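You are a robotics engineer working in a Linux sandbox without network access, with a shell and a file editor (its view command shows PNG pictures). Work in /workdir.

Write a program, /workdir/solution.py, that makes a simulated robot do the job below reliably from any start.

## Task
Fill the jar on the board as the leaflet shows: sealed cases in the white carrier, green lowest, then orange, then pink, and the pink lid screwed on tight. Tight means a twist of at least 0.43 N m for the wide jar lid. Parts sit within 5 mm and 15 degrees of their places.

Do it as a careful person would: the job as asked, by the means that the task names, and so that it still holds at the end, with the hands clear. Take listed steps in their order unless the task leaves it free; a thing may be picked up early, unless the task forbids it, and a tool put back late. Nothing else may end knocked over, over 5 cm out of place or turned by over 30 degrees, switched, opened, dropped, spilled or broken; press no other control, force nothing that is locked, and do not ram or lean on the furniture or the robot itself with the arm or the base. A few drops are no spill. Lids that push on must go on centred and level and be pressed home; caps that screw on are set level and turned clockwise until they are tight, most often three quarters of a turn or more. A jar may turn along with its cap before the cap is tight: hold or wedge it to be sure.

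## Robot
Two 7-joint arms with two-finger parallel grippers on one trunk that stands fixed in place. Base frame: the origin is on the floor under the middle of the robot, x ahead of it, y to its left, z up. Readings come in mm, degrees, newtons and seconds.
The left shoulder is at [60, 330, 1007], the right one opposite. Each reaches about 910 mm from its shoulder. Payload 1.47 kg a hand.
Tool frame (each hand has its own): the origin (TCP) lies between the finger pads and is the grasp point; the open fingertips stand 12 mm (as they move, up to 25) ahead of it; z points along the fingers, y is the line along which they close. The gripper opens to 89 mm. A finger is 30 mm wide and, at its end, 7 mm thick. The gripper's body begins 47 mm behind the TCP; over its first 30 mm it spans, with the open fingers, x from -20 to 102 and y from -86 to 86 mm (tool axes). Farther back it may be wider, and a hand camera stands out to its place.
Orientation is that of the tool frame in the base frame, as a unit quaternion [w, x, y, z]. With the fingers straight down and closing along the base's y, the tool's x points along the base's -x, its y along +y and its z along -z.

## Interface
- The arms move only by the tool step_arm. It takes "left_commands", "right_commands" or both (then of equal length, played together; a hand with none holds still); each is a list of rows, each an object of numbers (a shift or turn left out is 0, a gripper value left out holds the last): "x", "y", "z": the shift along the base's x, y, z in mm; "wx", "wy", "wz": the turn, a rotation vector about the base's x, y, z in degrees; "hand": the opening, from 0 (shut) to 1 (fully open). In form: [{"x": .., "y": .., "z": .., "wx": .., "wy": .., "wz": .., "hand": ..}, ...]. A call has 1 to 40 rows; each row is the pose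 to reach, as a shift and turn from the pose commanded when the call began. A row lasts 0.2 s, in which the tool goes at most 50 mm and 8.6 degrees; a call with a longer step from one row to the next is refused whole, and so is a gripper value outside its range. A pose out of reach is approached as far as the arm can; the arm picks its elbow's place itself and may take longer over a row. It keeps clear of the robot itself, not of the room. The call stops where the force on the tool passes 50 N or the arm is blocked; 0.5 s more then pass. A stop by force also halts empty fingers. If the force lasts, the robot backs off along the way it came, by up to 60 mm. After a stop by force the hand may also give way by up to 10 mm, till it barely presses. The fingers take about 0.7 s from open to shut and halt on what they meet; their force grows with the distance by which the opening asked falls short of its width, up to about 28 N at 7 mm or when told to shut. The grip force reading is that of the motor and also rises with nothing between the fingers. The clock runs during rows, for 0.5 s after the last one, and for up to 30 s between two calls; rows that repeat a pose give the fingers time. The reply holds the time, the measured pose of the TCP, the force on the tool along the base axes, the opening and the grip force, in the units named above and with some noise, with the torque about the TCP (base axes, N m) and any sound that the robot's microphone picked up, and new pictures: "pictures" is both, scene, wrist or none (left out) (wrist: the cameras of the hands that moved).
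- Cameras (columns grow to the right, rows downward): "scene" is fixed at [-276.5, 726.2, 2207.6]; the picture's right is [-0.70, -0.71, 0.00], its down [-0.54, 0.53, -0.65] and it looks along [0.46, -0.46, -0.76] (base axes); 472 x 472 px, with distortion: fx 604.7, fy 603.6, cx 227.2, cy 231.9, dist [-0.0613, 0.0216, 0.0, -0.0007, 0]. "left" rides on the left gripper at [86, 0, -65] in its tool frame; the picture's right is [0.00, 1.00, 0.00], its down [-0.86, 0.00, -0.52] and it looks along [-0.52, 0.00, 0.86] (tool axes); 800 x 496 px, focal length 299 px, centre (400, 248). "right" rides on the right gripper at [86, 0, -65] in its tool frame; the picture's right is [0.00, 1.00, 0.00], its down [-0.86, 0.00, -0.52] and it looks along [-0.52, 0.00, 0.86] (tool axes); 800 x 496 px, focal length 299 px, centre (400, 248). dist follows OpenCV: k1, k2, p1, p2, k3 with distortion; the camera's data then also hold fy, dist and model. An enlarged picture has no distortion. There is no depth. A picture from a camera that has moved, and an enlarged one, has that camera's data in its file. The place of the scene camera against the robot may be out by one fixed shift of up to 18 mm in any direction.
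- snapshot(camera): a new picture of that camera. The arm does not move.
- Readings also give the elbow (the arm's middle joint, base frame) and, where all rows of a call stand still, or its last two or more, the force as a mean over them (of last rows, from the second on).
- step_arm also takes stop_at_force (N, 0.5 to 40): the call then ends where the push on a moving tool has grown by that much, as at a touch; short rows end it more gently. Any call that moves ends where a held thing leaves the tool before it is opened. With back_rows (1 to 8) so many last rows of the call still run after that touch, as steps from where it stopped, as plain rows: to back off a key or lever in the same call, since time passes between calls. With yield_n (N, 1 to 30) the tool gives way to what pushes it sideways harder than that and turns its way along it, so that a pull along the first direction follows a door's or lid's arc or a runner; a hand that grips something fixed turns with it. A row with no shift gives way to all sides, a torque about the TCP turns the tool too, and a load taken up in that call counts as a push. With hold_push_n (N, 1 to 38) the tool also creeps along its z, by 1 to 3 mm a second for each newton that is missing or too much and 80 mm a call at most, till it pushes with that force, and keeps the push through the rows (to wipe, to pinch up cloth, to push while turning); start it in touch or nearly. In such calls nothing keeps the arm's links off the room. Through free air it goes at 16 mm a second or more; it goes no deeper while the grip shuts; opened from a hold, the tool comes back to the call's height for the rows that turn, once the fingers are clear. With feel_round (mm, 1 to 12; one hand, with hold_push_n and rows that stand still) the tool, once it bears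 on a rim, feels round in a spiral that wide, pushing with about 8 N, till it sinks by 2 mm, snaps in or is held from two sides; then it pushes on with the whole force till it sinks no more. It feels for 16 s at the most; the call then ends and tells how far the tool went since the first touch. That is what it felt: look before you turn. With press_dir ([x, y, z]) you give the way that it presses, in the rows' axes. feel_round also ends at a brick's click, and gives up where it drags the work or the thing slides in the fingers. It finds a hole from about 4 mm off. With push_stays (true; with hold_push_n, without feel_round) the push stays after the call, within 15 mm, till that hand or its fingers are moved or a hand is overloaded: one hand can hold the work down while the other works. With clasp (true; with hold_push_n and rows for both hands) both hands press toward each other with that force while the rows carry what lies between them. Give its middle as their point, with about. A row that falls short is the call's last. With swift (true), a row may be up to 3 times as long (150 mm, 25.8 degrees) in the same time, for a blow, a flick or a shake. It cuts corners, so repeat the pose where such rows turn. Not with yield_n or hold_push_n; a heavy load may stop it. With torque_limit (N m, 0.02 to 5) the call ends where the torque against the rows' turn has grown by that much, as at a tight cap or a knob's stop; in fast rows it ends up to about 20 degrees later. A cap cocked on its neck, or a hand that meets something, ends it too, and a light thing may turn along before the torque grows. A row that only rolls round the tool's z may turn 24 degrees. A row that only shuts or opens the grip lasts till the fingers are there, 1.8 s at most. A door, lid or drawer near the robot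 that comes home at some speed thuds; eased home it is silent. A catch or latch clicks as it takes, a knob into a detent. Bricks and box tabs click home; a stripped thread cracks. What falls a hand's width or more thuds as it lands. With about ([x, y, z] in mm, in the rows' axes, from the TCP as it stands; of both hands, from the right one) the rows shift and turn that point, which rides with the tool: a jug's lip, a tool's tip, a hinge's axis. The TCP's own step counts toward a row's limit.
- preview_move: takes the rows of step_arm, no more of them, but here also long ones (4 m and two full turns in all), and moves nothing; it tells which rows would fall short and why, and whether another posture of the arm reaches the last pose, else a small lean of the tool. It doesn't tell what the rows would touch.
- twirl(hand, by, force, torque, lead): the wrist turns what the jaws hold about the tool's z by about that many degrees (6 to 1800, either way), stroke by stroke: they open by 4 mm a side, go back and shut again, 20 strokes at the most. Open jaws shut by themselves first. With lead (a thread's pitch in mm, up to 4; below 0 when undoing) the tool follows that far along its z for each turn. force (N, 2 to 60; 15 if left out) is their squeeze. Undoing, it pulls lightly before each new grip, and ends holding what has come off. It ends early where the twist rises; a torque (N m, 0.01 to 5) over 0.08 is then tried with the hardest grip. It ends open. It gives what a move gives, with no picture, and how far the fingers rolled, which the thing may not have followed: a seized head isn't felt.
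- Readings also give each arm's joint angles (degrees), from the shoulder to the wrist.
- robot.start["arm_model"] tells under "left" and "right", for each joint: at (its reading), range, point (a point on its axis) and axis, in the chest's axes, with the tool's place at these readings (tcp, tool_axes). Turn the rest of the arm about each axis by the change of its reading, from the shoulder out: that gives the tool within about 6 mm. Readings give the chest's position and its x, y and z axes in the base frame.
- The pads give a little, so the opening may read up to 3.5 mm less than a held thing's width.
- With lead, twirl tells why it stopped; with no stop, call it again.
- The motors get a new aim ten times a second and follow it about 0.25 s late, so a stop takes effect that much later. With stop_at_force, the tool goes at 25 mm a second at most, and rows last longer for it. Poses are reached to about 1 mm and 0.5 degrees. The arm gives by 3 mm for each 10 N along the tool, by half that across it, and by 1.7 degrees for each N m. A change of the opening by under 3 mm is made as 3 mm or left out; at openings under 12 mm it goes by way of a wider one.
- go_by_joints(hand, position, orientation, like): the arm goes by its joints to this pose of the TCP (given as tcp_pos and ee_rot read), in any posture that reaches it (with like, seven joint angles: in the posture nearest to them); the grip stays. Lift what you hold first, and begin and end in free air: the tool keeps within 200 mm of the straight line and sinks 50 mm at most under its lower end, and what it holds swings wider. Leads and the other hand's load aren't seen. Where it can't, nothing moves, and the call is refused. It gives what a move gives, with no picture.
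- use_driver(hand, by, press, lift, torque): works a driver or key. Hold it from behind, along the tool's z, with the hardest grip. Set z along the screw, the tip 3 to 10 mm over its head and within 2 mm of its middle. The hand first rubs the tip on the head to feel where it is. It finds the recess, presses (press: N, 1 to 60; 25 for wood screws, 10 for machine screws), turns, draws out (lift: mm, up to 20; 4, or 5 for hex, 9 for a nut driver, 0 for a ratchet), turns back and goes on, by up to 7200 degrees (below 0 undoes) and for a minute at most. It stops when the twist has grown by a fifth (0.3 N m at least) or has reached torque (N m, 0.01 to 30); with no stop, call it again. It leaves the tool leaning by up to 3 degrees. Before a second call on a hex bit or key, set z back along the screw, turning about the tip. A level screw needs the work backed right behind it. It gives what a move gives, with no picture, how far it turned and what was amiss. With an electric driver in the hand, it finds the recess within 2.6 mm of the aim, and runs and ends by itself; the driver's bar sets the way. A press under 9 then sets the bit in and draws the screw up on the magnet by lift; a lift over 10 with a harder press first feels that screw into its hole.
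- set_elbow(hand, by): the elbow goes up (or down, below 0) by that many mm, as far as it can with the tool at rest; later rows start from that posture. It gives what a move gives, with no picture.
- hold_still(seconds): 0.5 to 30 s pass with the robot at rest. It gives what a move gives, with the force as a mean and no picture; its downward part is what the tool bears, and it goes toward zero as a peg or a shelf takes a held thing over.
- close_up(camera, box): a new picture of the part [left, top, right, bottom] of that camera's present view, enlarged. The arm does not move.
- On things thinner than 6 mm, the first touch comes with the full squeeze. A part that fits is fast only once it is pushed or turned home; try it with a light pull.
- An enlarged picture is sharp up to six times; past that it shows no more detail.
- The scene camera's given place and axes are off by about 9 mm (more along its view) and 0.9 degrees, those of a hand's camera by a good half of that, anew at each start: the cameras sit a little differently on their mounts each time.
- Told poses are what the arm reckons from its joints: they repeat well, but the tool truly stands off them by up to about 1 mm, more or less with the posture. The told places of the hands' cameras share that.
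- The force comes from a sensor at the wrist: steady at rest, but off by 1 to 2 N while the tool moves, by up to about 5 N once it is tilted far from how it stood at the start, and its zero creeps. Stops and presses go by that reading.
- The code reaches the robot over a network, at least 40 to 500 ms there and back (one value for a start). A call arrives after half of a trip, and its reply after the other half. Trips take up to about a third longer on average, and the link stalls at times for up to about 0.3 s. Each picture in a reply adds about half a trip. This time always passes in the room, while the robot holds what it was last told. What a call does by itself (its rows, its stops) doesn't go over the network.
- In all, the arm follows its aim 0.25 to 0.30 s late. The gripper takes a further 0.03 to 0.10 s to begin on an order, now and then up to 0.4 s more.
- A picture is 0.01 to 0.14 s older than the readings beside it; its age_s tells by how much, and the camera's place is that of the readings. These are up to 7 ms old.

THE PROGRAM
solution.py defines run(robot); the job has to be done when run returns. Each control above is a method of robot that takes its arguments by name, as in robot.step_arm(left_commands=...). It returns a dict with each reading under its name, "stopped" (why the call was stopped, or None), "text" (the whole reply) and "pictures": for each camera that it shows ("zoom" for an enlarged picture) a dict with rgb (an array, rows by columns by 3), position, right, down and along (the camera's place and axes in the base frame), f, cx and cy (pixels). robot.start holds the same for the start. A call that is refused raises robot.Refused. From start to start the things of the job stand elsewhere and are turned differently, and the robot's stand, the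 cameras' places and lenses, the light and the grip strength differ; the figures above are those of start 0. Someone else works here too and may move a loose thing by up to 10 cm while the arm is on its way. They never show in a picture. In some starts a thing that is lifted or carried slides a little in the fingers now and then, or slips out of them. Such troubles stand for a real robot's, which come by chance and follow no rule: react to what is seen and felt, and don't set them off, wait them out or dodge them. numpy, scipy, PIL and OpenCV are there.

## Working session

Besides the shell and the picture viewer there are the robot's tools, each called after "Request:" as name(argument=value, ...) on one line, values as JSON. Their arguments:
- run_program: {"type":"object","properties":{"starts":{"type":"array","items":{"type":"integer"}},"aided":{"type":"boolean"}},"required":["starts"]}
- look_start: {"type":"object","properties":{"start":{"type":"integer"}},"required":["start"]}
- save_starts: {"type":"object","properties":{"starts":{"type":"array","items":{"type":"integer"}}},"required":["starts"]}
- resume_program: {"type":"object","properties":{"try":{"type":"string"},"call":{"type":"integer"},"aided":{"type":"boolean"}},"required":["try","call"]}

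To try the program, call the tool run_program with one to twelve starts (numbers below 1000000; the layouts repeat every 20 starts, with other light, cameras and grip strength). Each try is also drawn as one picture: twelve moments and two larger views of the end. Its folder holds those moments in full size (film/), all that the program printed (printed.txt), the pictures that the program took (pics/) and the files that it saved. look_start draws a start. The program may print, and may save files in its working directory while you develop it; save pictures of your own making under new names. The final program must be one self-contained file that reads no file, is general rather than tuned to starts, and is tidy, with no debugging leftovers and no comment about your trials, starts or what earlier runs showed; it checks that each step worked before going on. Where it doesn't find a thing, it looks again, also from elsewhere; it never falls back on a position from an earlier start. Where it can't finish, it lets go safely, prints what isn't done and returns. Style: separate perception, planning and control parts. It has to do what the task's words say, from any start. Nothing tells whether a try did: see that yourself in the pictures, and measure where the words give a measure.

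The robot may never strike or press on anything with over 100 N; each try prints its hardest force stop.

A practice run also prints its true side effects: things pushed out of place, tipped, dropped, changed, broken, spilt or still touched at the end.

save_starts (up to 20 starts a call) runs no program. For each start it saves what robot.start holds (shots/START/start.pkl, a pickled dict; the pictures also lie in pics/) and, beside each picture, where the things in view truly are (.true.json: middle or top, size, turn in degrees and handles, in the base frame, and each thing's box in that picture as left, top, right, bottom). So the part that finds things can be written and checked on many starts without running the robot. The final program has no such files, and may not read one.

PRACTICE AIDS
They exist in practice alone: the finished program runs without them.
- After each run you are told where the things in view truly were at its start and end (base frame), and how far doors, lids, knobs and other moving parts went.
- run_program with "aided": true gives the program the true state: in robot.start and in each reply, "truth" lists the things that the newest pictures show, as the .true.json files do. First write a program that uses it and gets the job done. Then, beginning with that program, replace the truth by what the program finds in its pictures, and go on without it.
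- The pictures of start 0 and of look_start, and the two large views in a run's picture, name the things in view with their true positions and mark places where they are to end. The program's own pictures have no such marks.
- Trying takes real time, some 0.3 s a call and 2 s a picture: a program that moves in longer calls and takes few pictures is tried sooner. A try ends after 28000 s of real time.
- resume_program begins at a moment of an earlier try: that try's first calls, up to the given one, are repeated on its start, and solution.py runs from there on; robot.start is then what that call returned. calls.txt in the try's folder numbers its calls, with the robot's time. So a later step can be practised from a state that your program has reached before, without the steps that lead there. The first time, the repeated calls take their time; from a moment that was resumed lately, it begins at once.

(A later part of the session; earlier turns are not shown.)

View /tmp/scenes.png

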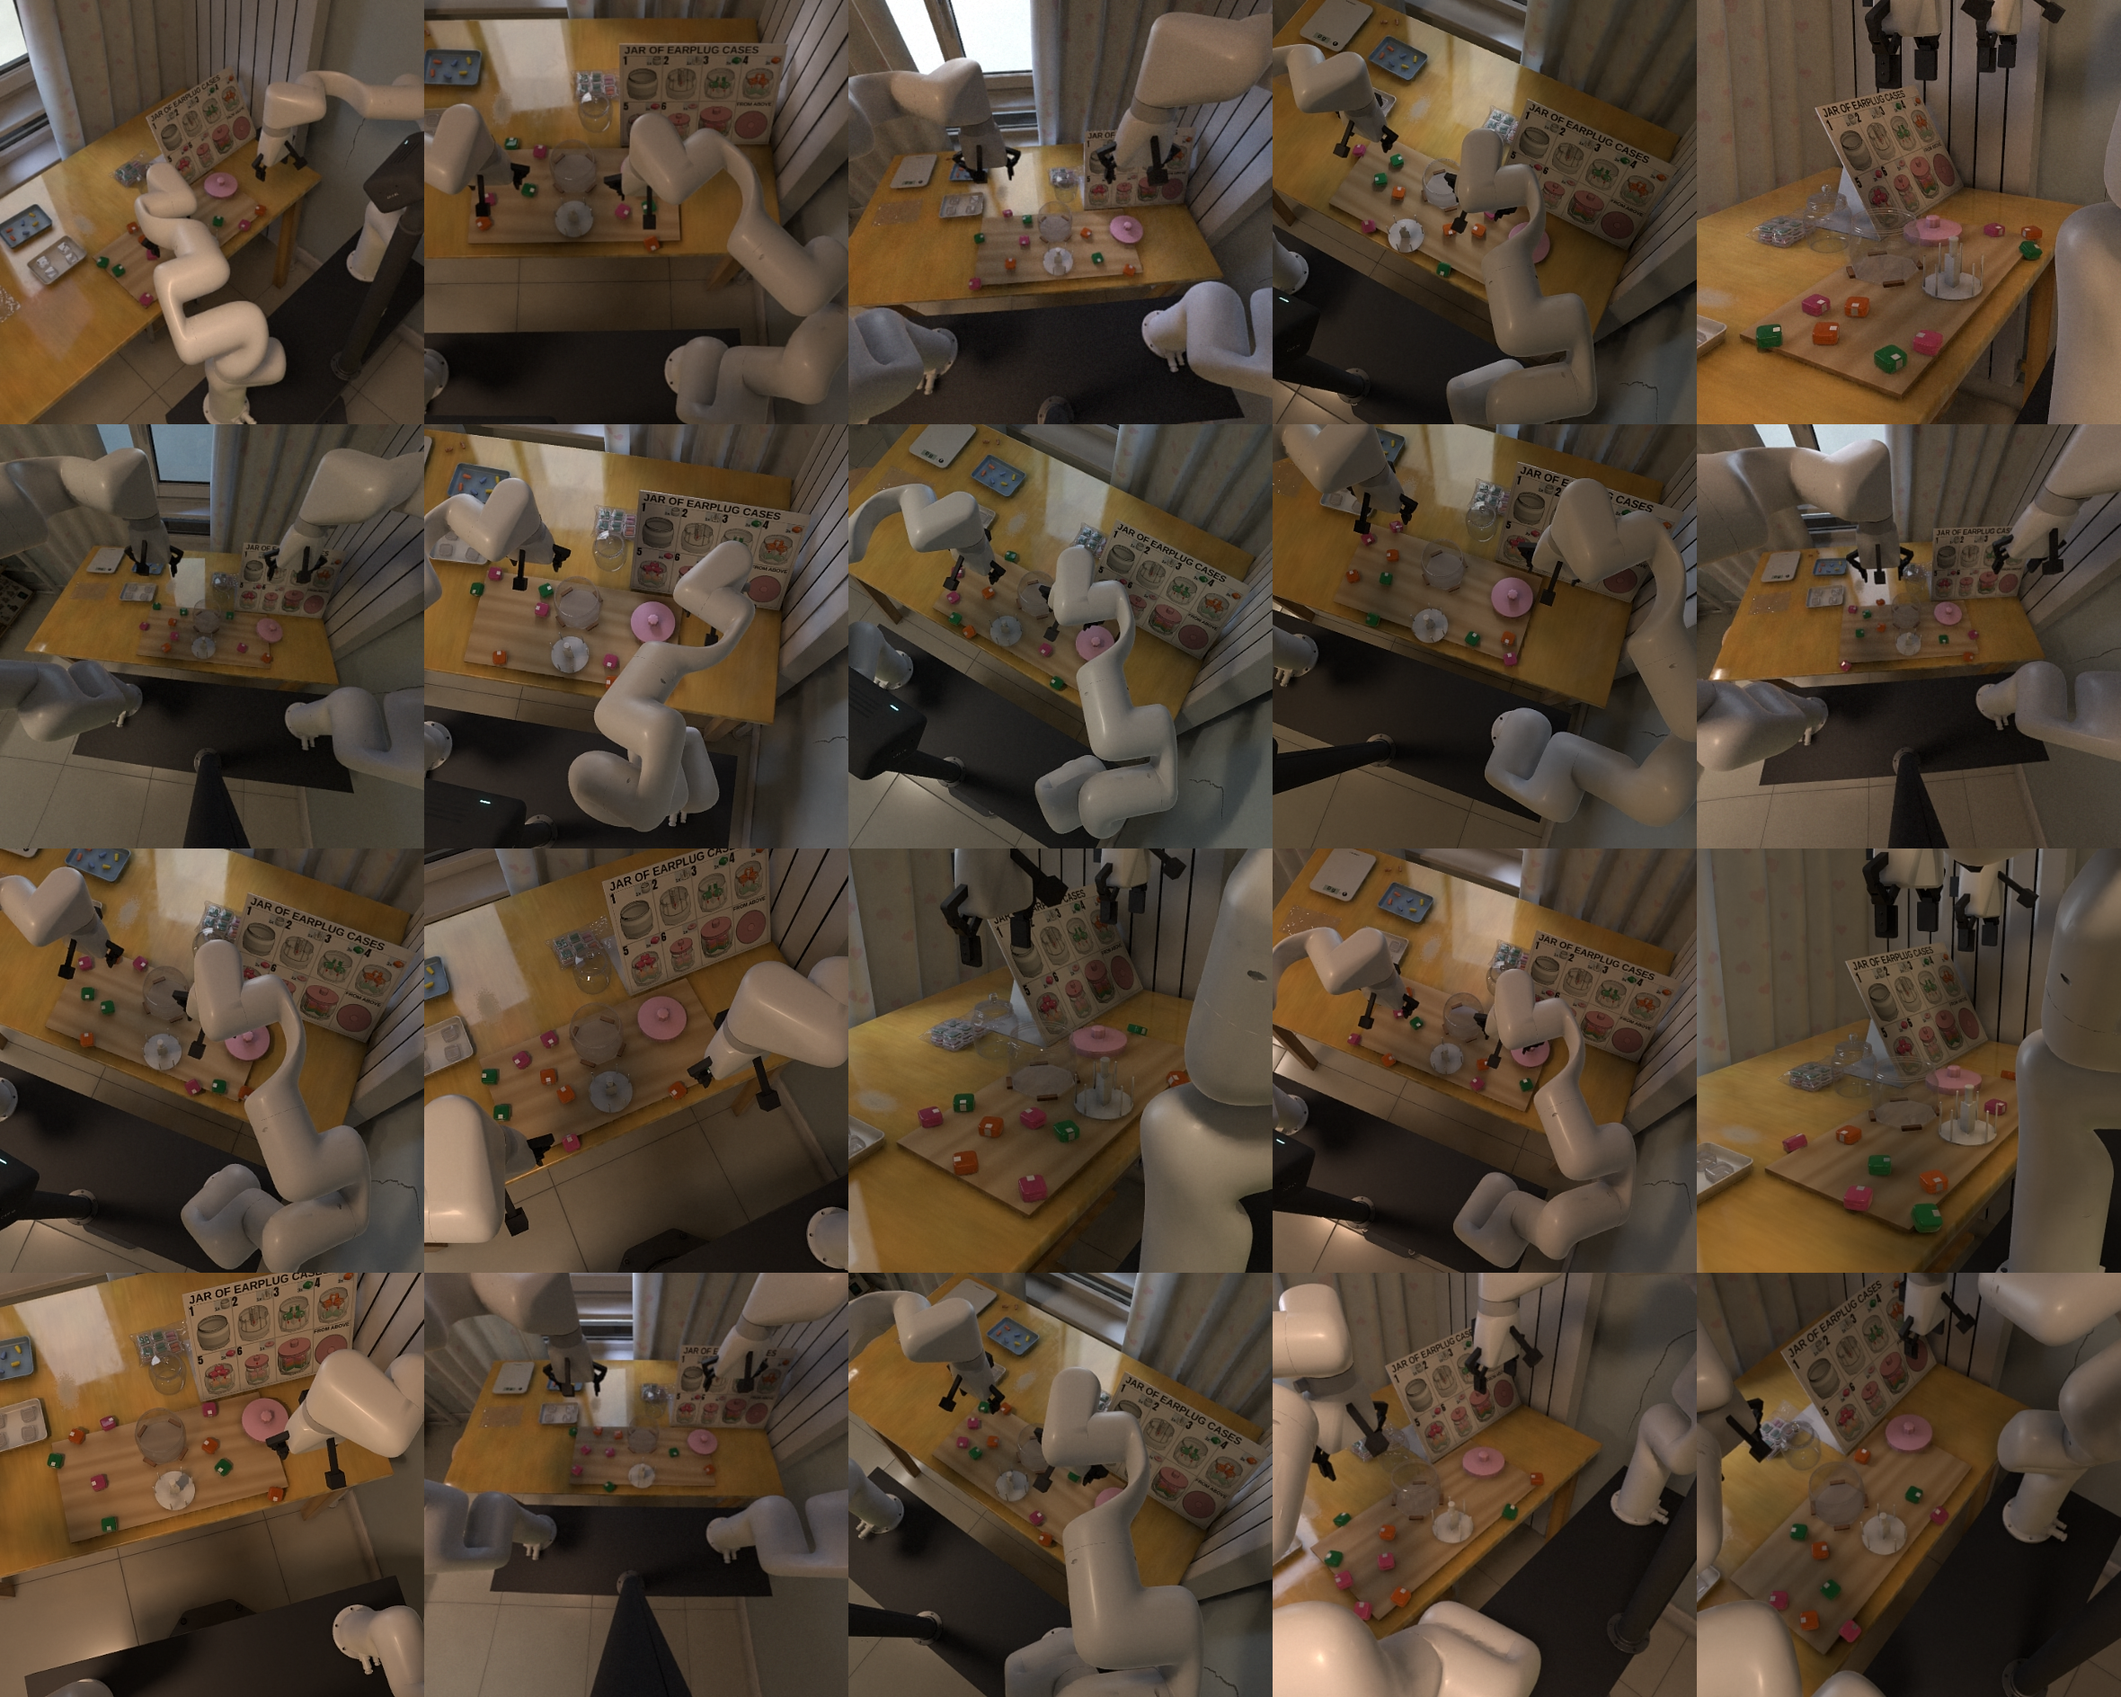

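```bash
cd /workdir; cat > solution.py <<'EOF'
import numpy as np
from PIL import Image
def run(robot):
    def z(name,cam,box):
        r=robot.close_up(camera=cam,box=box)
        p=r['pictures']['zoom']
        print(name,p['rgb'].shape,{k:v for k,v in p.items() if k!='rgb'}, r['time_s'] if 'time_s' in r else None)
        Image.fromarray(p['rgb']).save(name+'.png')
    z('leaf','scene',[210,40,410,175])
    z('leaf1','scene',[215,55,310,120])
    z('leaf2','scene',[305,55,400,120])
    z('leaf3','scene',[215,105,310,170])
    z('jar','scene',[120,160,210,280])
    r=robot.snapshot(camera='right')
    print(r['text'])
EOF
```

```text
(no output)
```

Request:
run_program(starts=[1], aided=true)

```text
start 1: the program ran to its end; ended at 2 s after 6 calls; force stops 0; side effects: none; picture: runs/002_start1/film.png
truly, at the start (base frame, mm): case carrier middle [455.0, -40.0, 805.0], turned -60.0 degrees; sealed case middle [536.0, 83.0, 770.0], turned -18.0 degrees; sealed case middle [678.0, 139.0, 764.0], turned 89.0 degrees; sealed case middle [484.0, -239.0, 770.0], turned -163.0 degrees; sealed case middle [603.0, 219.0, 770.0], turned -123.0 degrees; sealed case middle [445.0, 198.0, 770.0], turned -145.0 degrees; sealed case middle [384.0, -243.0, 767.0], turned -71.0 degrees; sealed case middle [509.0, 191.0, 770.0], turned 110.0 degrees; sealed case middle [472.0, -169.0, 770.0], turned -30.0 degrees; sealed case middle [650.0, 57.0, 770.0], turned 81.0 degrees; wide jar lid middle [585.0, -225.0, 782.0], turned -90.0 degrees; wide jar middle [587.0, -40.0, 810.0], turned -90.0 degrees; jar board middle [527.0, -40.0, 759.0], turned -90.0 degrees; jar lid middle [755.0, -98.0, 859.0], turned -160.0 degrees; case lid middle [703.0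, 292.0, 769.0], turned to -0.0 degrees (shut 0.0, open 170.0); spare case middle [703.0, 292.0, 759.0], turned -96.0 degrees
truly, at the end (base frame, mm): case carrier middle [455.0, -40.0, 805.0], turned -60.0 degrees; sealed case middle [536.0, 83.0, 770.0], turned -18.0 degrees; sealed case middle [678.0, 139.0, 764.0], turned 89.0 degrees; sealed case middle [484.0, -239.0, 770.0], turned -163.0 degrees; sealed case middle [603.0, 219.0, 770.0], turned -123.0 degrees; sealed case middle [445.0, 198.0, 770.0], turned -145.0 degrees; sealed case middle [384.0, -243.0, 767.0], turned -71.0 degrees; sealed case middle [509.0, 191.0, 770.0], turned 110.0 degrees; sealed case middle [472.0, -169.0, 770.0], turned -30.0 degrees; sealed case middle [650.0, 57.0, 770.0], turned 81.0 degrees; wide jar lid middle [585.0, -225.0, 782.0], turned -90.0 degrees; wide jar middle [587.0, -40.0, 810.0], turned -90.0 degrees; jar board middle [527.0, -40.0, 759.0], turned -90.0 degrees; jar lid middle [755.0, -98.0, 859.0], turned -160.0 degrees; case lid middle [703.0, 292.0, 769.0], turned to -0.0 degrees (shut 0.0, open 170.0); spare case middle [703.0, 292.0, 759.0], turned -96.0 degrees
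truly, parts that move: case lid turns from 0 (shut) to 170 (open) degrees: -0 at the start, -0 to -0 on the way, -0 at the end
leaf (472, 472, 3) {'position': array([ 1.5000e+00, -1.5340e+02,  2.1346e+03]), 'right': array([-0.0227, -0.9997,  0.    ]), 'down': array([-0.9438,  0.0215, -0.3299]), 'along': array([ 0.3298, -0.0075, -0.944 ]), 'f': 1410.7, 'cx': 40.2, 'cy': 529.3, 'age_s': 0.033} None
leaf1 (472, 472, 3) {'position': array([ 1.5000e+00, -1.5340e+02,  2.1346e+03]), 'right': array([-0.0227, -0.9997,  0.    ]), 'down': array([-0.9438,  0.0215, -0.3299]), 'along': array([ 0.3298, -0.0075, -0.944 ]), 'f': 2985.1, 'cx': 60.2, 'cy': 953.3, 'age_s': 0.023} None
leaf2 (472, 472, 3) {'position': array([ 1.5000e+00, -1.5340e+02,  2.1346e+03]), 'right': array([-0.0227, -0.9997,  0.    ]), 'down': array([-0.9438,  0.0215, -0.3299]), 'along': array([ 0.3298, -0.0075, -0.944 ]), 'f': 2953.7, 'cx': -381.4, 'cy': 947.8, 'age_s': 0.036} None
leaf3 (472, 472, 3) {'position': array([ 1.5000e+00, -1.5340e+02,  2.1346e+03]), 'right': array([-0.0227, -0.9997,  0.    ]), 'down': array([-0.9438,  0.0215, -0.3299]), 'along': array([ 0.3298, -0.0075, -0.944 ]), 'f': 2993.1, 'cx': 60.3, 'cy': 705.3, 'age_s': 0.022} None
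jar (472, 472, 3) {'position': array([ 1.5000e+00, -1.5340e+02,  2.1346e+03]), 'right': array([-0.0227, -0.9997,  0.    ]), 'down': array([-0.9438,  0.0215, -0.3299]), 'along': array([ 0.3298, -0.0075, -0.944 ]), 'f': 2367.9, 'cx': 480.0, 'cy': 282.7, 'age_s': 0.028} None
taken
```

```bash
cd /workdir; ls -R runs/002_start1; cat runs/002_start1/calls.txt; python3 -c "
from PIL import Image
W=Image.new('RGB',(472*3,472*2))
for i,n in enumerate(['leaf','leaf1','leaf2','leaf3','jar']):
    W.paste(Image.open(f'/workdir/runs/002_start1/{n}.png'),(472*(i%3),472*(i//3)))
W.save('/tmp/a.png')
"
```

```text
runs/002_start1:
calls.txt
film
film.png
jar.png
leaf.png
leaf1.png
leaf2.png
leaf3.png
pics
printed.txt
solution.py

runs/002_start1/film:
00_0s.png
01_0s.png
02_0s.png
03_0s.png
04_0s.png
05_0s.png
06_2s.png
07_2s.png
08_2s.png
09_2s.png
10_2s.png
11_2s.png

runs/002_start1/pics:
000_left.json
000_left.png
000_right.json
000_right.png
000_scene.json
000_scene.png
001_zoom.json
001_zoom.png
002_zoom.json
002_zoom.png
003_zoom.json
003_zoom.png
004_zoom.json
004_zoom.png
005_zoom.json
005_zoom.png
006_right.json
006_right.png
1 0.1 s close_up
2 0.5 s close_up
3 0.9 s close_up
4 1.3 s close_up
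5 1.6 s close_up
6 2.0 s snapshot
```

View /tmp/a.png

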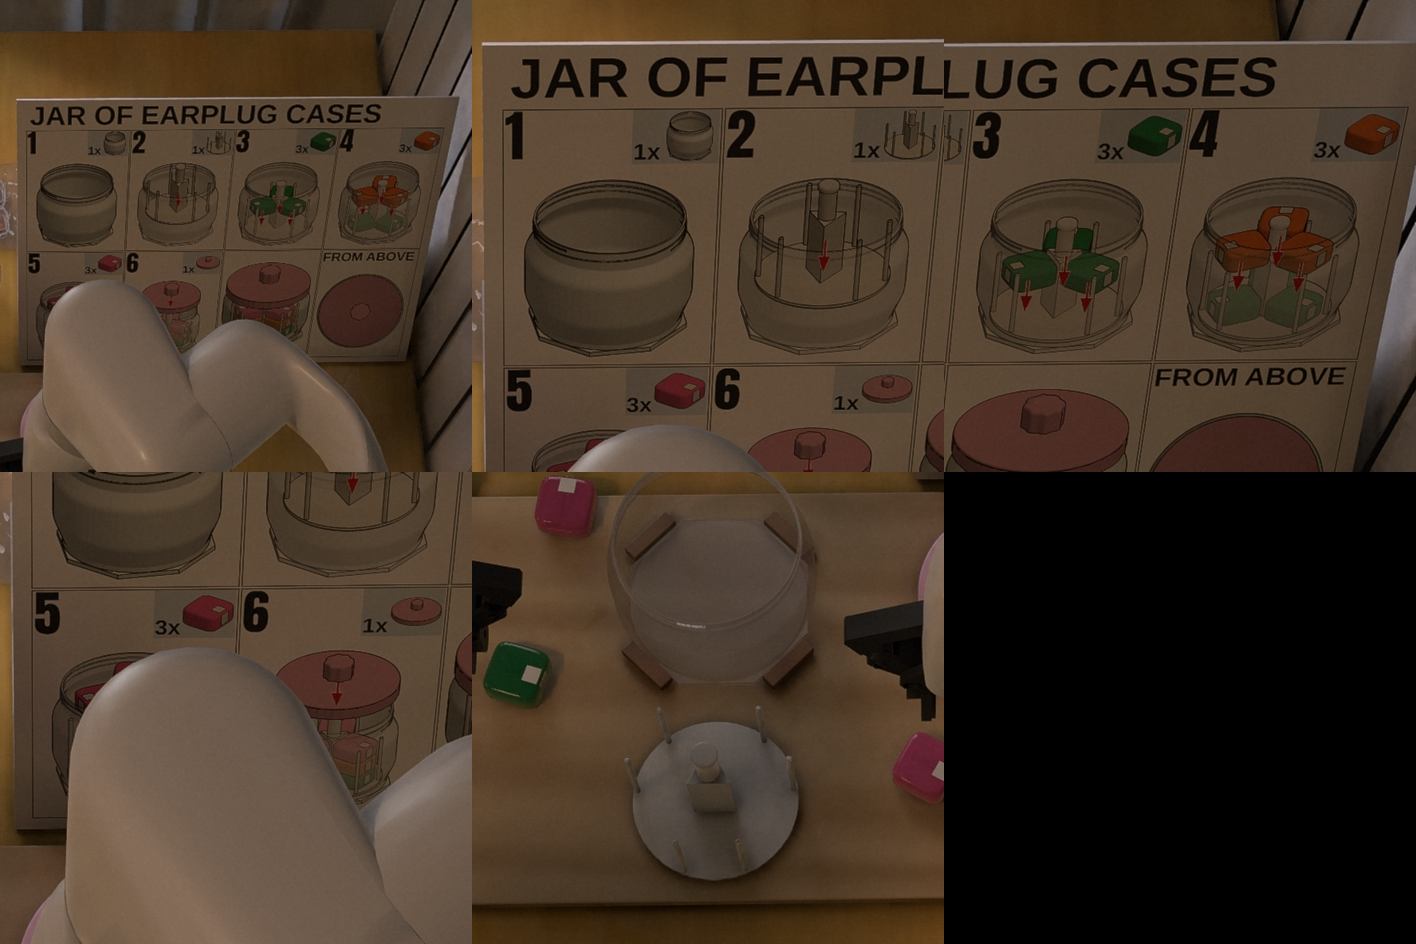

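View /workdir/runs/002_start1/film.png

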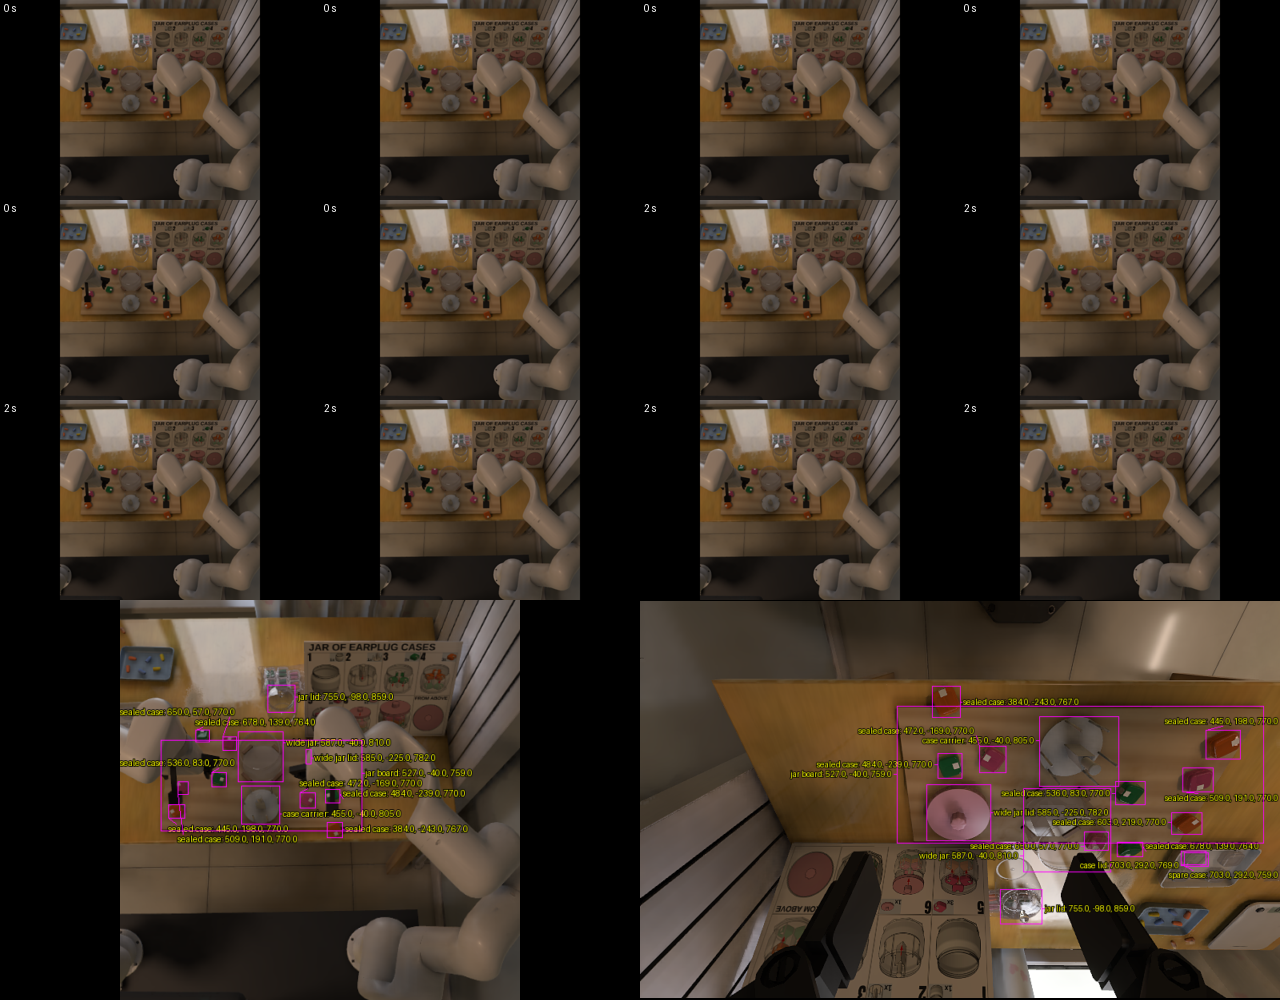

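```bash
cd /workdir; python3 -c "
import pickle
for s in range(20):
    d=pickle.load(open(f'shots/{s}/start.pkl','rb'))
    print(s,[(c,p['rgb'].shape,p['f'],p['cx'],p['cy'],p.get('dist')) for c,p in d['pictures'].items()])
"
mkdir -p dev; cat > dev/base.py <<'EOF'
import numpy as np, pickle, json, time, os, sys
from PIL import Image
from scipy.spatial.transform import Rotation as Rot
def q2R(q): return Rot.from_quat([q[1],q[2],q[3],q[0]])
DOWN=Rot.from_quat([0,1,0,0])
def ori(yaw=0,pitch=0,roll=0):
    # yaw about base z of the default down pose; pitch about tool y; roll about tool x
    return Rot.from_euler('z',yaw,degrees=True)*DOWN*Rot.from_euler('y',pitch,degrees=True)*Rot.from_euler('x',roll,degrees=True)
class Bot:
    def __init__(s,robot):
        s.r=robot; s.last=robot.start; s.n=0; s.log=[]
    def pose(s,h):
        return np.array(s.last[h+'_tcp_pos'],float),q2R(s.last[h+'_ee_rot'])
    def upd(s,r):
        d=dict(s.last); d.update(r); s.last=d; return r
    def move(s,h,p=None,R=None,hand=None,step=40,ang=8,hold=0,**kw):
        p0,R0=s.pose(h)
        p=p0 if p is None else np.array(p,float); R=R0 if R is None else R
        d=p-p0; w=(R*R0.inv()).as_rotvec(degrees=True)
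        n=max(1,int(np.ceil(max(np.linalg.norm(d)/step,np.linalg.norm(w)/ang))))
        if n>38:
            s.move(h,p0+d/2,Rot.from_rotvec(w/2,degrees=True)*R0,hand,step,ang,**kw)
            return s.move(h,p,R,hand,step,ang,hold,**kw)
        rows=[]
        for t in list(np.arange(1,n+1)/n)+[1]*hold:
            row=dict(zip(['x','y','z','wx','wy','wz'],map(float,np.r_[d*t,w*t])))
            if hand is not None: row['hand']=hand
            rows.append(row)
        r=s.upd(s.r.step_arm(**{h+'_commands':rows},**kw))
        p1,R1=s.pose(h)
        print('move',h,np.round(p,1),'->',p1,'angerr %.2f'%np.degrees((R1*R.inv()).magnitude()),'F',r[h+'_ft_force'],'open',r[h+'_opening'],'stop',r['stopped'],'t',r['time_s'])
        return r
    def pic(s,cam,name,box=None):
        r=s.r.snapshot(camera=cam) if box is None else s.r.close_up(camera=cam,box=[float(b) for b in box])
        p=dict(r['pictures'][cam if box is None else 'zoom'])
        for h in('left','right'):
            p[h+'_p']=s.last[h+'_tcp_pos']; p[h+'_q']=s.last[h+'_ee_rot']; p[h+'_open']=s.last[h+'_opening']
        p['cam']=cam; p['truth']=r.get('truth')
        pickle.dump(p,open(name+'.pkl','wb')); Image.fromarray(p['rgb']).save(name+'.png')
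        return p
def proj(p,X):
    X=np.atleast_2d(X)-p['position']; z=X@p['along']
    return np.c_[p['cx']+p['f']*(X@p['right'])/z,p['cy']+p['f']*(X@p['down'])/z]
def zoom_at(b,cam,name,p,X,rad):
    u=proj(p,X)[0]; d=(np.array(X)-p['position'])@p['along']; h=rad*p['f']/d
    w=h*800/496
    return b.pic(cam,name,[max(0,u[0]-w),max(0,u[1]-h),min(800,u[0]+w),min(496,u[1]+h)])
def cam_pose_for(target,dist,yaw,pitch):
    R=ori(yaw,pitch); al=R.apply([-0.52,0,0.854]); c=np.array(target)-al*dist
    return c-R.apply([86,0,-65]),R
EOF
cat dev/base.py > solution.py; cat >> solution.py <<'EOF'
def run(robot):
    b=Bot(robot)
    print(os.getcwd(), os.listdir('.'), os.cpu_count())
    print(robot.start['truth'] if 'truth' in robot.start else None)
    b.move('left',[350,400,1100])
    # leaflet
    L=[770,-375,883]
    b.move('right',[520,-330,1060],ori(0,0))
    p,R=cam_pose_for(L,330,0,-25); print(p)
    b.move('right',p,R)
    P=b.pic('right','leaf')
    for i,(dy,dz) in enumerate([(-150,50),(-50,50),(50,50),(150,50),(-150,-70),(-50,-70),(50,-70),(150,-70)]):
        zoom_at(b,'right',f'leaf{i}',P,[770+dz*0.3,-375-dy,883+dz],70)
    C=np.array([455,-40,805])
    b.move('right',[450,-200,1050],ori(0,0))
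    for i,(yaw,pitch,dist) in enumerate([(0,31,260),(0,0,260),(60,0,260),(90,-15,280),(30,-15,280)]):
        p,R=cam_pose_for(C,dist,yaw,pitch); print(p)
        b.move('right',p,R)
        P=b.pic('right',f'car{i}')
        zoom_at(b,'right',f'carz{i}',P,C,75)
    print(b.last['text'])
EOF
```

```text
0 [('scene', (472, 472, 3), 604.7, 227.2, 231.9, array([-0.0613,  0.0216,  0.    , -0.0007,  0.    ])), ('right', (496, 800, 3), 298.6, 400.0, 248.0, None), ('left', (496, 800, 3), 298.6, 400.0, 248.0, None)]
1 [('scene', (472, 472, 3), 604.7, 227.2, 231.9, array([-0.0613,  0.0216,  0.    , -0.0007,  0.    ])), ('right', (496, 800, 3), 298.6, 400.0, 248.0, None), ('left', (496, 800, 3), 298.6, 400.0, 248.0, None)]
2 [('scene', (472, 472, 3), 250.6, 227.2, 231.9, array([-0.0613,  0.0216,  0.    , -0.0007,  0.    ])), ('right', (496, 800, 3), 298.6, 400.0, 248.0, None), ('left', (496, 800, 3), 298.6, 400.0, 248.0, None)]
3 [('scene', (472, 472, 3), 579.3, 227.2, 231.9, array([-0.0613,  0.0216,  0.    , -0.0007,  0.    ])), ('right', (496, 800, 3), 298.6, 400.0, 248.0, None), ('left', (496, 800, 3), 298.6, 400.0, 248.0, None)]
4 [('scene', (472, 472, 3), 604.7, 227.2, 231.9, array([-0.0613,  0.0216,  0.    , -0.0007,  0.    ])), ('right', (496, 800, 3), 298.6, 400.0, 248.0, None), ('left', (496, 800, 3), 298.6, 400.0, 248.0, None)]
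5 [('scene', (472, 472, 3), 202.8, 227.2, 231.9, array([-0.0613,  0.0216,  0.    , -0.0007,  0.    ])), ('right', (496, 800, 3), 298.6, 400.0, 248.0, None), ('left', (496, 800, 3), 298.6, 400.0, 248.0, None)]
6 [('scene', (472, 472, 3), 604.7, 227.2, 231.9, array([-0.0613,  0.0216,  0.    , -0.0007,  0.    ])), ('right', (496, 800, 3), 298.6, 400.0, 248.0, None), ('left', (496, 800, 3), 298.6, 400.0, 248.0, None)]
7 [('scene', (472, 472, 3), 522.9, 227.2, 231.9, array([-0.0613,  0.0216,  0.    , -0.0007,  0.    ])), ('right', (496, 800, 3), 298.6, 400.0, 248.0, None), ('left', (496, 800, 3), 298.6, 400.0, 248.0, None)]
8 [('scene', (472, 472, 3), 432.3, 227.2, 231.9, array([-0.0613,  0.0216,  0.    , -0.0007,  0.    ])), ('right', (496, 800, 3), 298.6, 400.0, 248.0, None), ('left', (496, 800, 3), 298.6, 400.0, 248.0, None)]
9 [('scene', (472, 472, 3), 206.9, 227.2, 231.9, array([-0.0613,  0.0216,  0.    , -0.0007,  0.    ])), ('right', (496, 800, 3), 298.6, 400.0, 248.0, None), ('left', (496, 800, 3), 298.6, 400.0, 248.0, None)]
10 [('scene', (472, 472, 3), 604.2, 227.2, 231.9, array([-0.0613,  0.0216,  0.    , -0.0007,  0.    ])), ('right', (496, 800, 3), 298.6, 400.0, 248.0, None), ('left', (496, 800, 3), 298.6, 400.0, 248.0, None)]
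11 [('scene', (472, 472, 3), 530.5, 227.2, 231.9, array([-0.0613,  0.0216,  0.    , -0.0007,  0.    ])), ('right', (496, 800, 3), 298.6, 400.0, 248.0, None), ('left', (496, 800, 3), 298.6, 400.0, 248.0, None)]
12 [('scene', (472, 472, 3), 604.7, 227.2, 231.9, array([-0.0613,  0.0216,  0.    , -0.0007,  0.    ])), ('right', (496, 800, 3), 298.6, 400.0, 248.0, None), ('left', (496, 800, 3), 298.6, 400.0, 248.0, None)]
13 [('scene', (472, 472, 3), 541.2, 227.2, 231.9, array([-0.0613,  0.0216,  0.    , -0.0007,  0.    ])), ('right', (496, 800, 3), 298.6, 400.0, 248.0, None), ('left', (496, 800, 3), 298.6, 400.0, 248.0, None)]
14 [('scene', (472, 472, 3), 585.3, 227.2, 231.9, array([-0.0613,  0.0216,  0.    , -0.0007,  0.    ])), ('right', (496, 800, 3), 298.6, 400.0, 248.0, None), ('left', (496, 800, 3), 298.6, 400.0, 248.0, None)]
15 [('scene', (472, 472, 3), 553.1, 227.2, 231.9, array([-0.0613,  0.0216,  0.    , -0.0007,  0.    ])), ('right', (496, 800, 3), 298.6, 400.0, 248.0, None), ('left', (496, 800, 3), 298.6, 400.0, 248.0, None)]
16 [('scene', (472, 472, 3), 220.6, 227.2, 231.9, array([-0.0613,  0.0216,  0.    , -0.0007,  0.    ])), ('right', (496, 800, 3), 298.6, 400.0, 248.0, None), ('left', (496, 800, 3), 298.6, 400.0, 248.0, None)]
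17 [('scene', (472, 472, 3), 413.3, 227.2, 231.9, array([-0.0613,  0.0216,  0.    , -0.0007,  0.    ])), ('right', (496, 800, 3), 298.6, 400.0, 248.0, None), ('left', (496, 800, 3), 298.6, 400.0, 248.0, None)]
18 [('scene', (472, 472, 3), 458.3, 227.2, 231.9, array([-0.0613,  0.0216,  0.    , -0.0007,  0.    ])), ('right', (496, 800, 3), 298.6, 400.0, 248.0, None), ('left', (496, 800, 3), 298.6, 400.0, 248.0, None)]
19 [('scene', (472, 472, 3), 508.6, 227.2, 231.9, array([-0.0613,  0.0216,  0.    , -0.0007,  0.    ])), ('right', (496, 800, 3), 298.6, 400.0, 248.0, None), ('left', (496, 800, 3), 298.6, 400.0, 248.0, None)]
```

Request:
run_program(starts=[1], aided=true)

```text
start 1: the program ran to its end; ended at 27 s after 28 calls; force stops 0; side effects: none; picture: runs/003_start1/film.png
truly, at the start (base frame, mm): case carrier middle [455.0, -40.0, 805.0], turned -60.0 degrees; sealed case middle [536.0, 83.0, 770.0], turned -18.0 degrees; sealed case middle [678.0, 139.0, 764.0], turned 89.0 degrees; sealed case middle [484.0, -239.0, 770.0], turned -163.0 degrees; sealed case middle [603.0, 219.0, 770.0], turned -123.0 degrees; sealed case middle [445.0, 198.0, 770.0], turned -145.0 degrees; sealed case middle [384.0, -243.0, 767.0], turned -71.0 degrees; sealed case middle [509.0, 191.0, 770.0], turned 110.0 degrees; sealed case middle [472.0, -169.0, 770.0], turned -30.0 degrees; sealed case middle [650.0, 57.0, 770.0], turned 81.0 degrees; wide jar lid middle [585.0, -225.0, 782.0], turned -90.0 degrees; wide jar middle [587.0, -40.0, 810.0], turned -90.0 degrees; jar board middle [527.0, -40.0, 759.0], turned -90.0 degrees; jar lid middle [755.0, -98.0, 859.0], turned -160.0 degrees; case lid middle [703.0, 292.0, 769.0], turned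 to -0.0 degrees (shut 0.0, open 170.0); spare case middle [703.0, 292.0, 759.0], turned -96.0 degrees
truly, at the end (base frame, mm): case carrier middle [455.0, -40.0, 805.0], turned -60.0 degrees; sealed case middle [536.0, 83.0, 770.0], turned -18.0 degrees; sealed case middle [678.0, 139.0, 764.0], turned 89.0 degrees; sealed case middle [484.0, -239.0, 770.0], turned -163.0 degrees; sealed case middle [603.0, 219.0, 770.0], turned -123.0 degrees; sealed case middle [445.0, 198.0, 770.0], turned -145.0 degrees; sealed case middle [384.0, -243.0, 767.0], turned -71.0 degrees; sealed case middle [509.0, 191.0, 770.0], turned 110.0 degrees; sealed case middle [472.0, -169.0, 770.0], turned -30.0 degrees; sealed case middle [650.0, 57.0, 770.0], turned 81.0 degrees; wide jar lid middle [585.0, -225.0, 782.0], turned -90.0 degrees; jar board middle [527.0, -40.0, 759.0], turned -90.0 degrees; wide jar middle [587.0, -40.0, 810.0], turned -90.0 degrees; jar lid middle [755.0, -98.0, 859.0], turned -160.0 degrees; knobbed jar middle [755.0, -98.0, 800.0], turned -160.0 degrees
truly, parts that move: case lid turns from 0 (shut) to 170 (open) degrees: -0 at the start, -0 to -0 on the way, -0 at the end
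id', 'centre': [755.0, -98.0, 859.0], 'size': [79.0, 79.0, 44.0], 'yaw': -160.0, 'tilt': 0, 'foot_top_z': [837.0, 881.0]}, {'name': 'case lid', 'centre': [703.0, 292.0, 769.0], 'handles': [[685.0, 294.0, 766.0]], 'moves': 'turns', 'axis': [0.1, 0.99, 0.0], 'pivot': [721.0, 290.0, 764.0], 'now': -0.0, 'shut_open': [0.0, 170.0]}, {'name': 'spare case', 'centre': [703.0, 292.0, 759.0], 'size': [35.0, 35.0, 10.0], 'yaw': -96.0, 'tilt': 0, 'foot_top_z': [754.0, 764.0]}]
move left [ 350.  400. 1100.] -> [ 349.8  400.3 1100. ] angerr 0.26 F [0.1, -0.5, 0.3] open 88.8 stop None t 2.2
move right [ 520. -330. 1060.] -> [ 520.  -329.5 1060.7] angerr 0.16 F [-0.2, -0.2, 0.5] open 88.8 stop None t 3.9
[ 600.78796192 -375.         1043.32953118]
move right [ 600.8 -375.  1043.3] -> [ 600.7 -375.  1042.7] angerr 0.54 F [0.1, -0.4, 0.0] open 88.8 stop None t 5.3
move right [ 450. -200. 1050.] -> [ 450.2 -200.1 1049.5] angerr 0.58 F [-0.3, -1.3, -0.2] open 88.8 stop None t 12.7
[493.70894809 -40.         964.94942619]
move right [493.7 -40.  964.9] -> [493.3 -39.2 965. ] angerr 0.34 F [-0.3, 0.1, -0.2] open 88.8 stop None t 14.4
[405.8  -40.   962.04]
move right [405.8 -40.  962. ] -> [405.5 -39.4 961.9] angerr 0.34 F [-1.1, 0.5, -0.2] open 88.8 stop None t 17.1
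[430.4        -82.60844987 962.04      ]
move right [430.4 -82.6 962. ] -> [431.6 -84.1 962. ] angerr 0.36 F [-0.1, 0.4, -0.2] open 88.8 stop None t 20.6
[ 455.         -142.63475138  957.76138979]
move right [ 455.  -142.6  957.8] -> [ 444.8 -119.5  960.1] angerr 13.18 F [-0.3, -0.5, 0.1] open 88.8 stop None t 23.3
[366.11569799 -91.31737569 957.76138979]
move right [366.1 -91.3 957.8] -> [365.8 -91.2 956.8] angerr 0.25 F [0.5, -0.4, 0.4] open 88.8 stop None t 26.6
time_s: 26.6
left_tcp_pos: [350.0, 399.8, 1099.8]
left_ee_rot: [0.0, 0.001, 1.0, 0.0]
left_ft_force: [-0.2, -0.2, -0.2]
left_ft_torque: [0.04, -0.03, 0.0]
left_opening: 88.8
left_grip_force: 0.0
left_joint angles: [31.2, -41.6, -28.5, 125.0, -18.5, 92.8, -171.9]
left_elbow: [-64.0, 434.0, 1257.1]
right_tcp_pos: [365.8, -91.2, 956.8]
right_ee_rot: [0.125, -0.256, 0.958, 0.032]
right_ft_force: [0.5, -0.4, 0.4]
right_ft_torque: [0.03, 0.09, 0.03]
right_opening: 88.8
right_grip_force: 0.0
right_joint angles: [138.3, -97.3, -54.6, 139.9, -81.5, 112.5, -114.6]
right_elbow: [307.9, -494.1, 1000.1]
right joints allow a turn about the tool's z of: [360.0, -60.0]
chest position: [-0.1, -0.2, 1007.0]
chest axes: [[1.0, 0.0, 0.0], [0.0, 1.0, 0.0], [0.0, 0.0, 1.0]]
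```

```bash
cd /workdir; head -c 300 runs/003_start1/printed.txt; cat > dev/mont.py <<'EOF'
import sys
from PIL import Image
import numpy as np
def mont(files,out,cols=2,rot=False,gain=None,scale=1):
    ims=[Image.open(f).convert('RGB') for f in files]
    if rot: ims=[i.rotate(180) for i in ims]
    if gain:
        ims=[Image.fromarray(np.clip(np.asarray(i).astype(float)*(240/np.percentile(np.asarray(i),99) if gain=='auto' else gain),0,255).astype(np.uint8)) for i in ims]
    if scale!=1: ims=[i.resize((int(i.width*scale),int(i.height*scale)),Image.LANCZOS) for i in ims]
    w=max(i.width for i in ims);h=max(i.height for i in ims)
    W=Image.new('RGB',(w*cols,h*((len(ims)+cols-1)//cols)))
    for k,i in enumerate(ims): W.paste(i,(w*(k%cols),h*(k//cols)))
    W.save(out)
if __name__=='__main__':
    import argparse
    a=argparse.ArgumentParser();a.add_argument('f',nargs='+');a.add_argument('-o',default='/tmp/a.png');a.add_argument('-c',type=int,default=2);a.add_argument('-r',action='store_true');a.add_argument('-g',default=None);a.add_argument('-s',type=float,default=1)
    a=a.parse_args(); mont(a.f,a.o,a.c,a.r,a.g if a.g in(None,'auto') else float(a.g),a.s)
EOF
cd runs/003_start1; python3 ../../dev/mont.py leaf[0-7].png -r -g auto -c 2 -o /tmp/a.png;  python3 ../../dev/mont.py carz*.png car0.png -g auto -c 2 -o /tmp/b.png
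```

```text
/workdir/runs/003_start1 ['.link', 'solution.py', 'printed.txt', 'pics'] 2
[{'name': 'case carrier', 'centre': [455.0, -40.0, 805.0], 'size': [101.0, 101.0, 89.0], 'yaw': -60.0, 'tilt': 0, 'foot_top_z': [761.0, 850.0]}, {'name': 'sealed case', 'centre': [536.0, 83.0, 770.0], 'size': [35.0, 35.0, 18.
```

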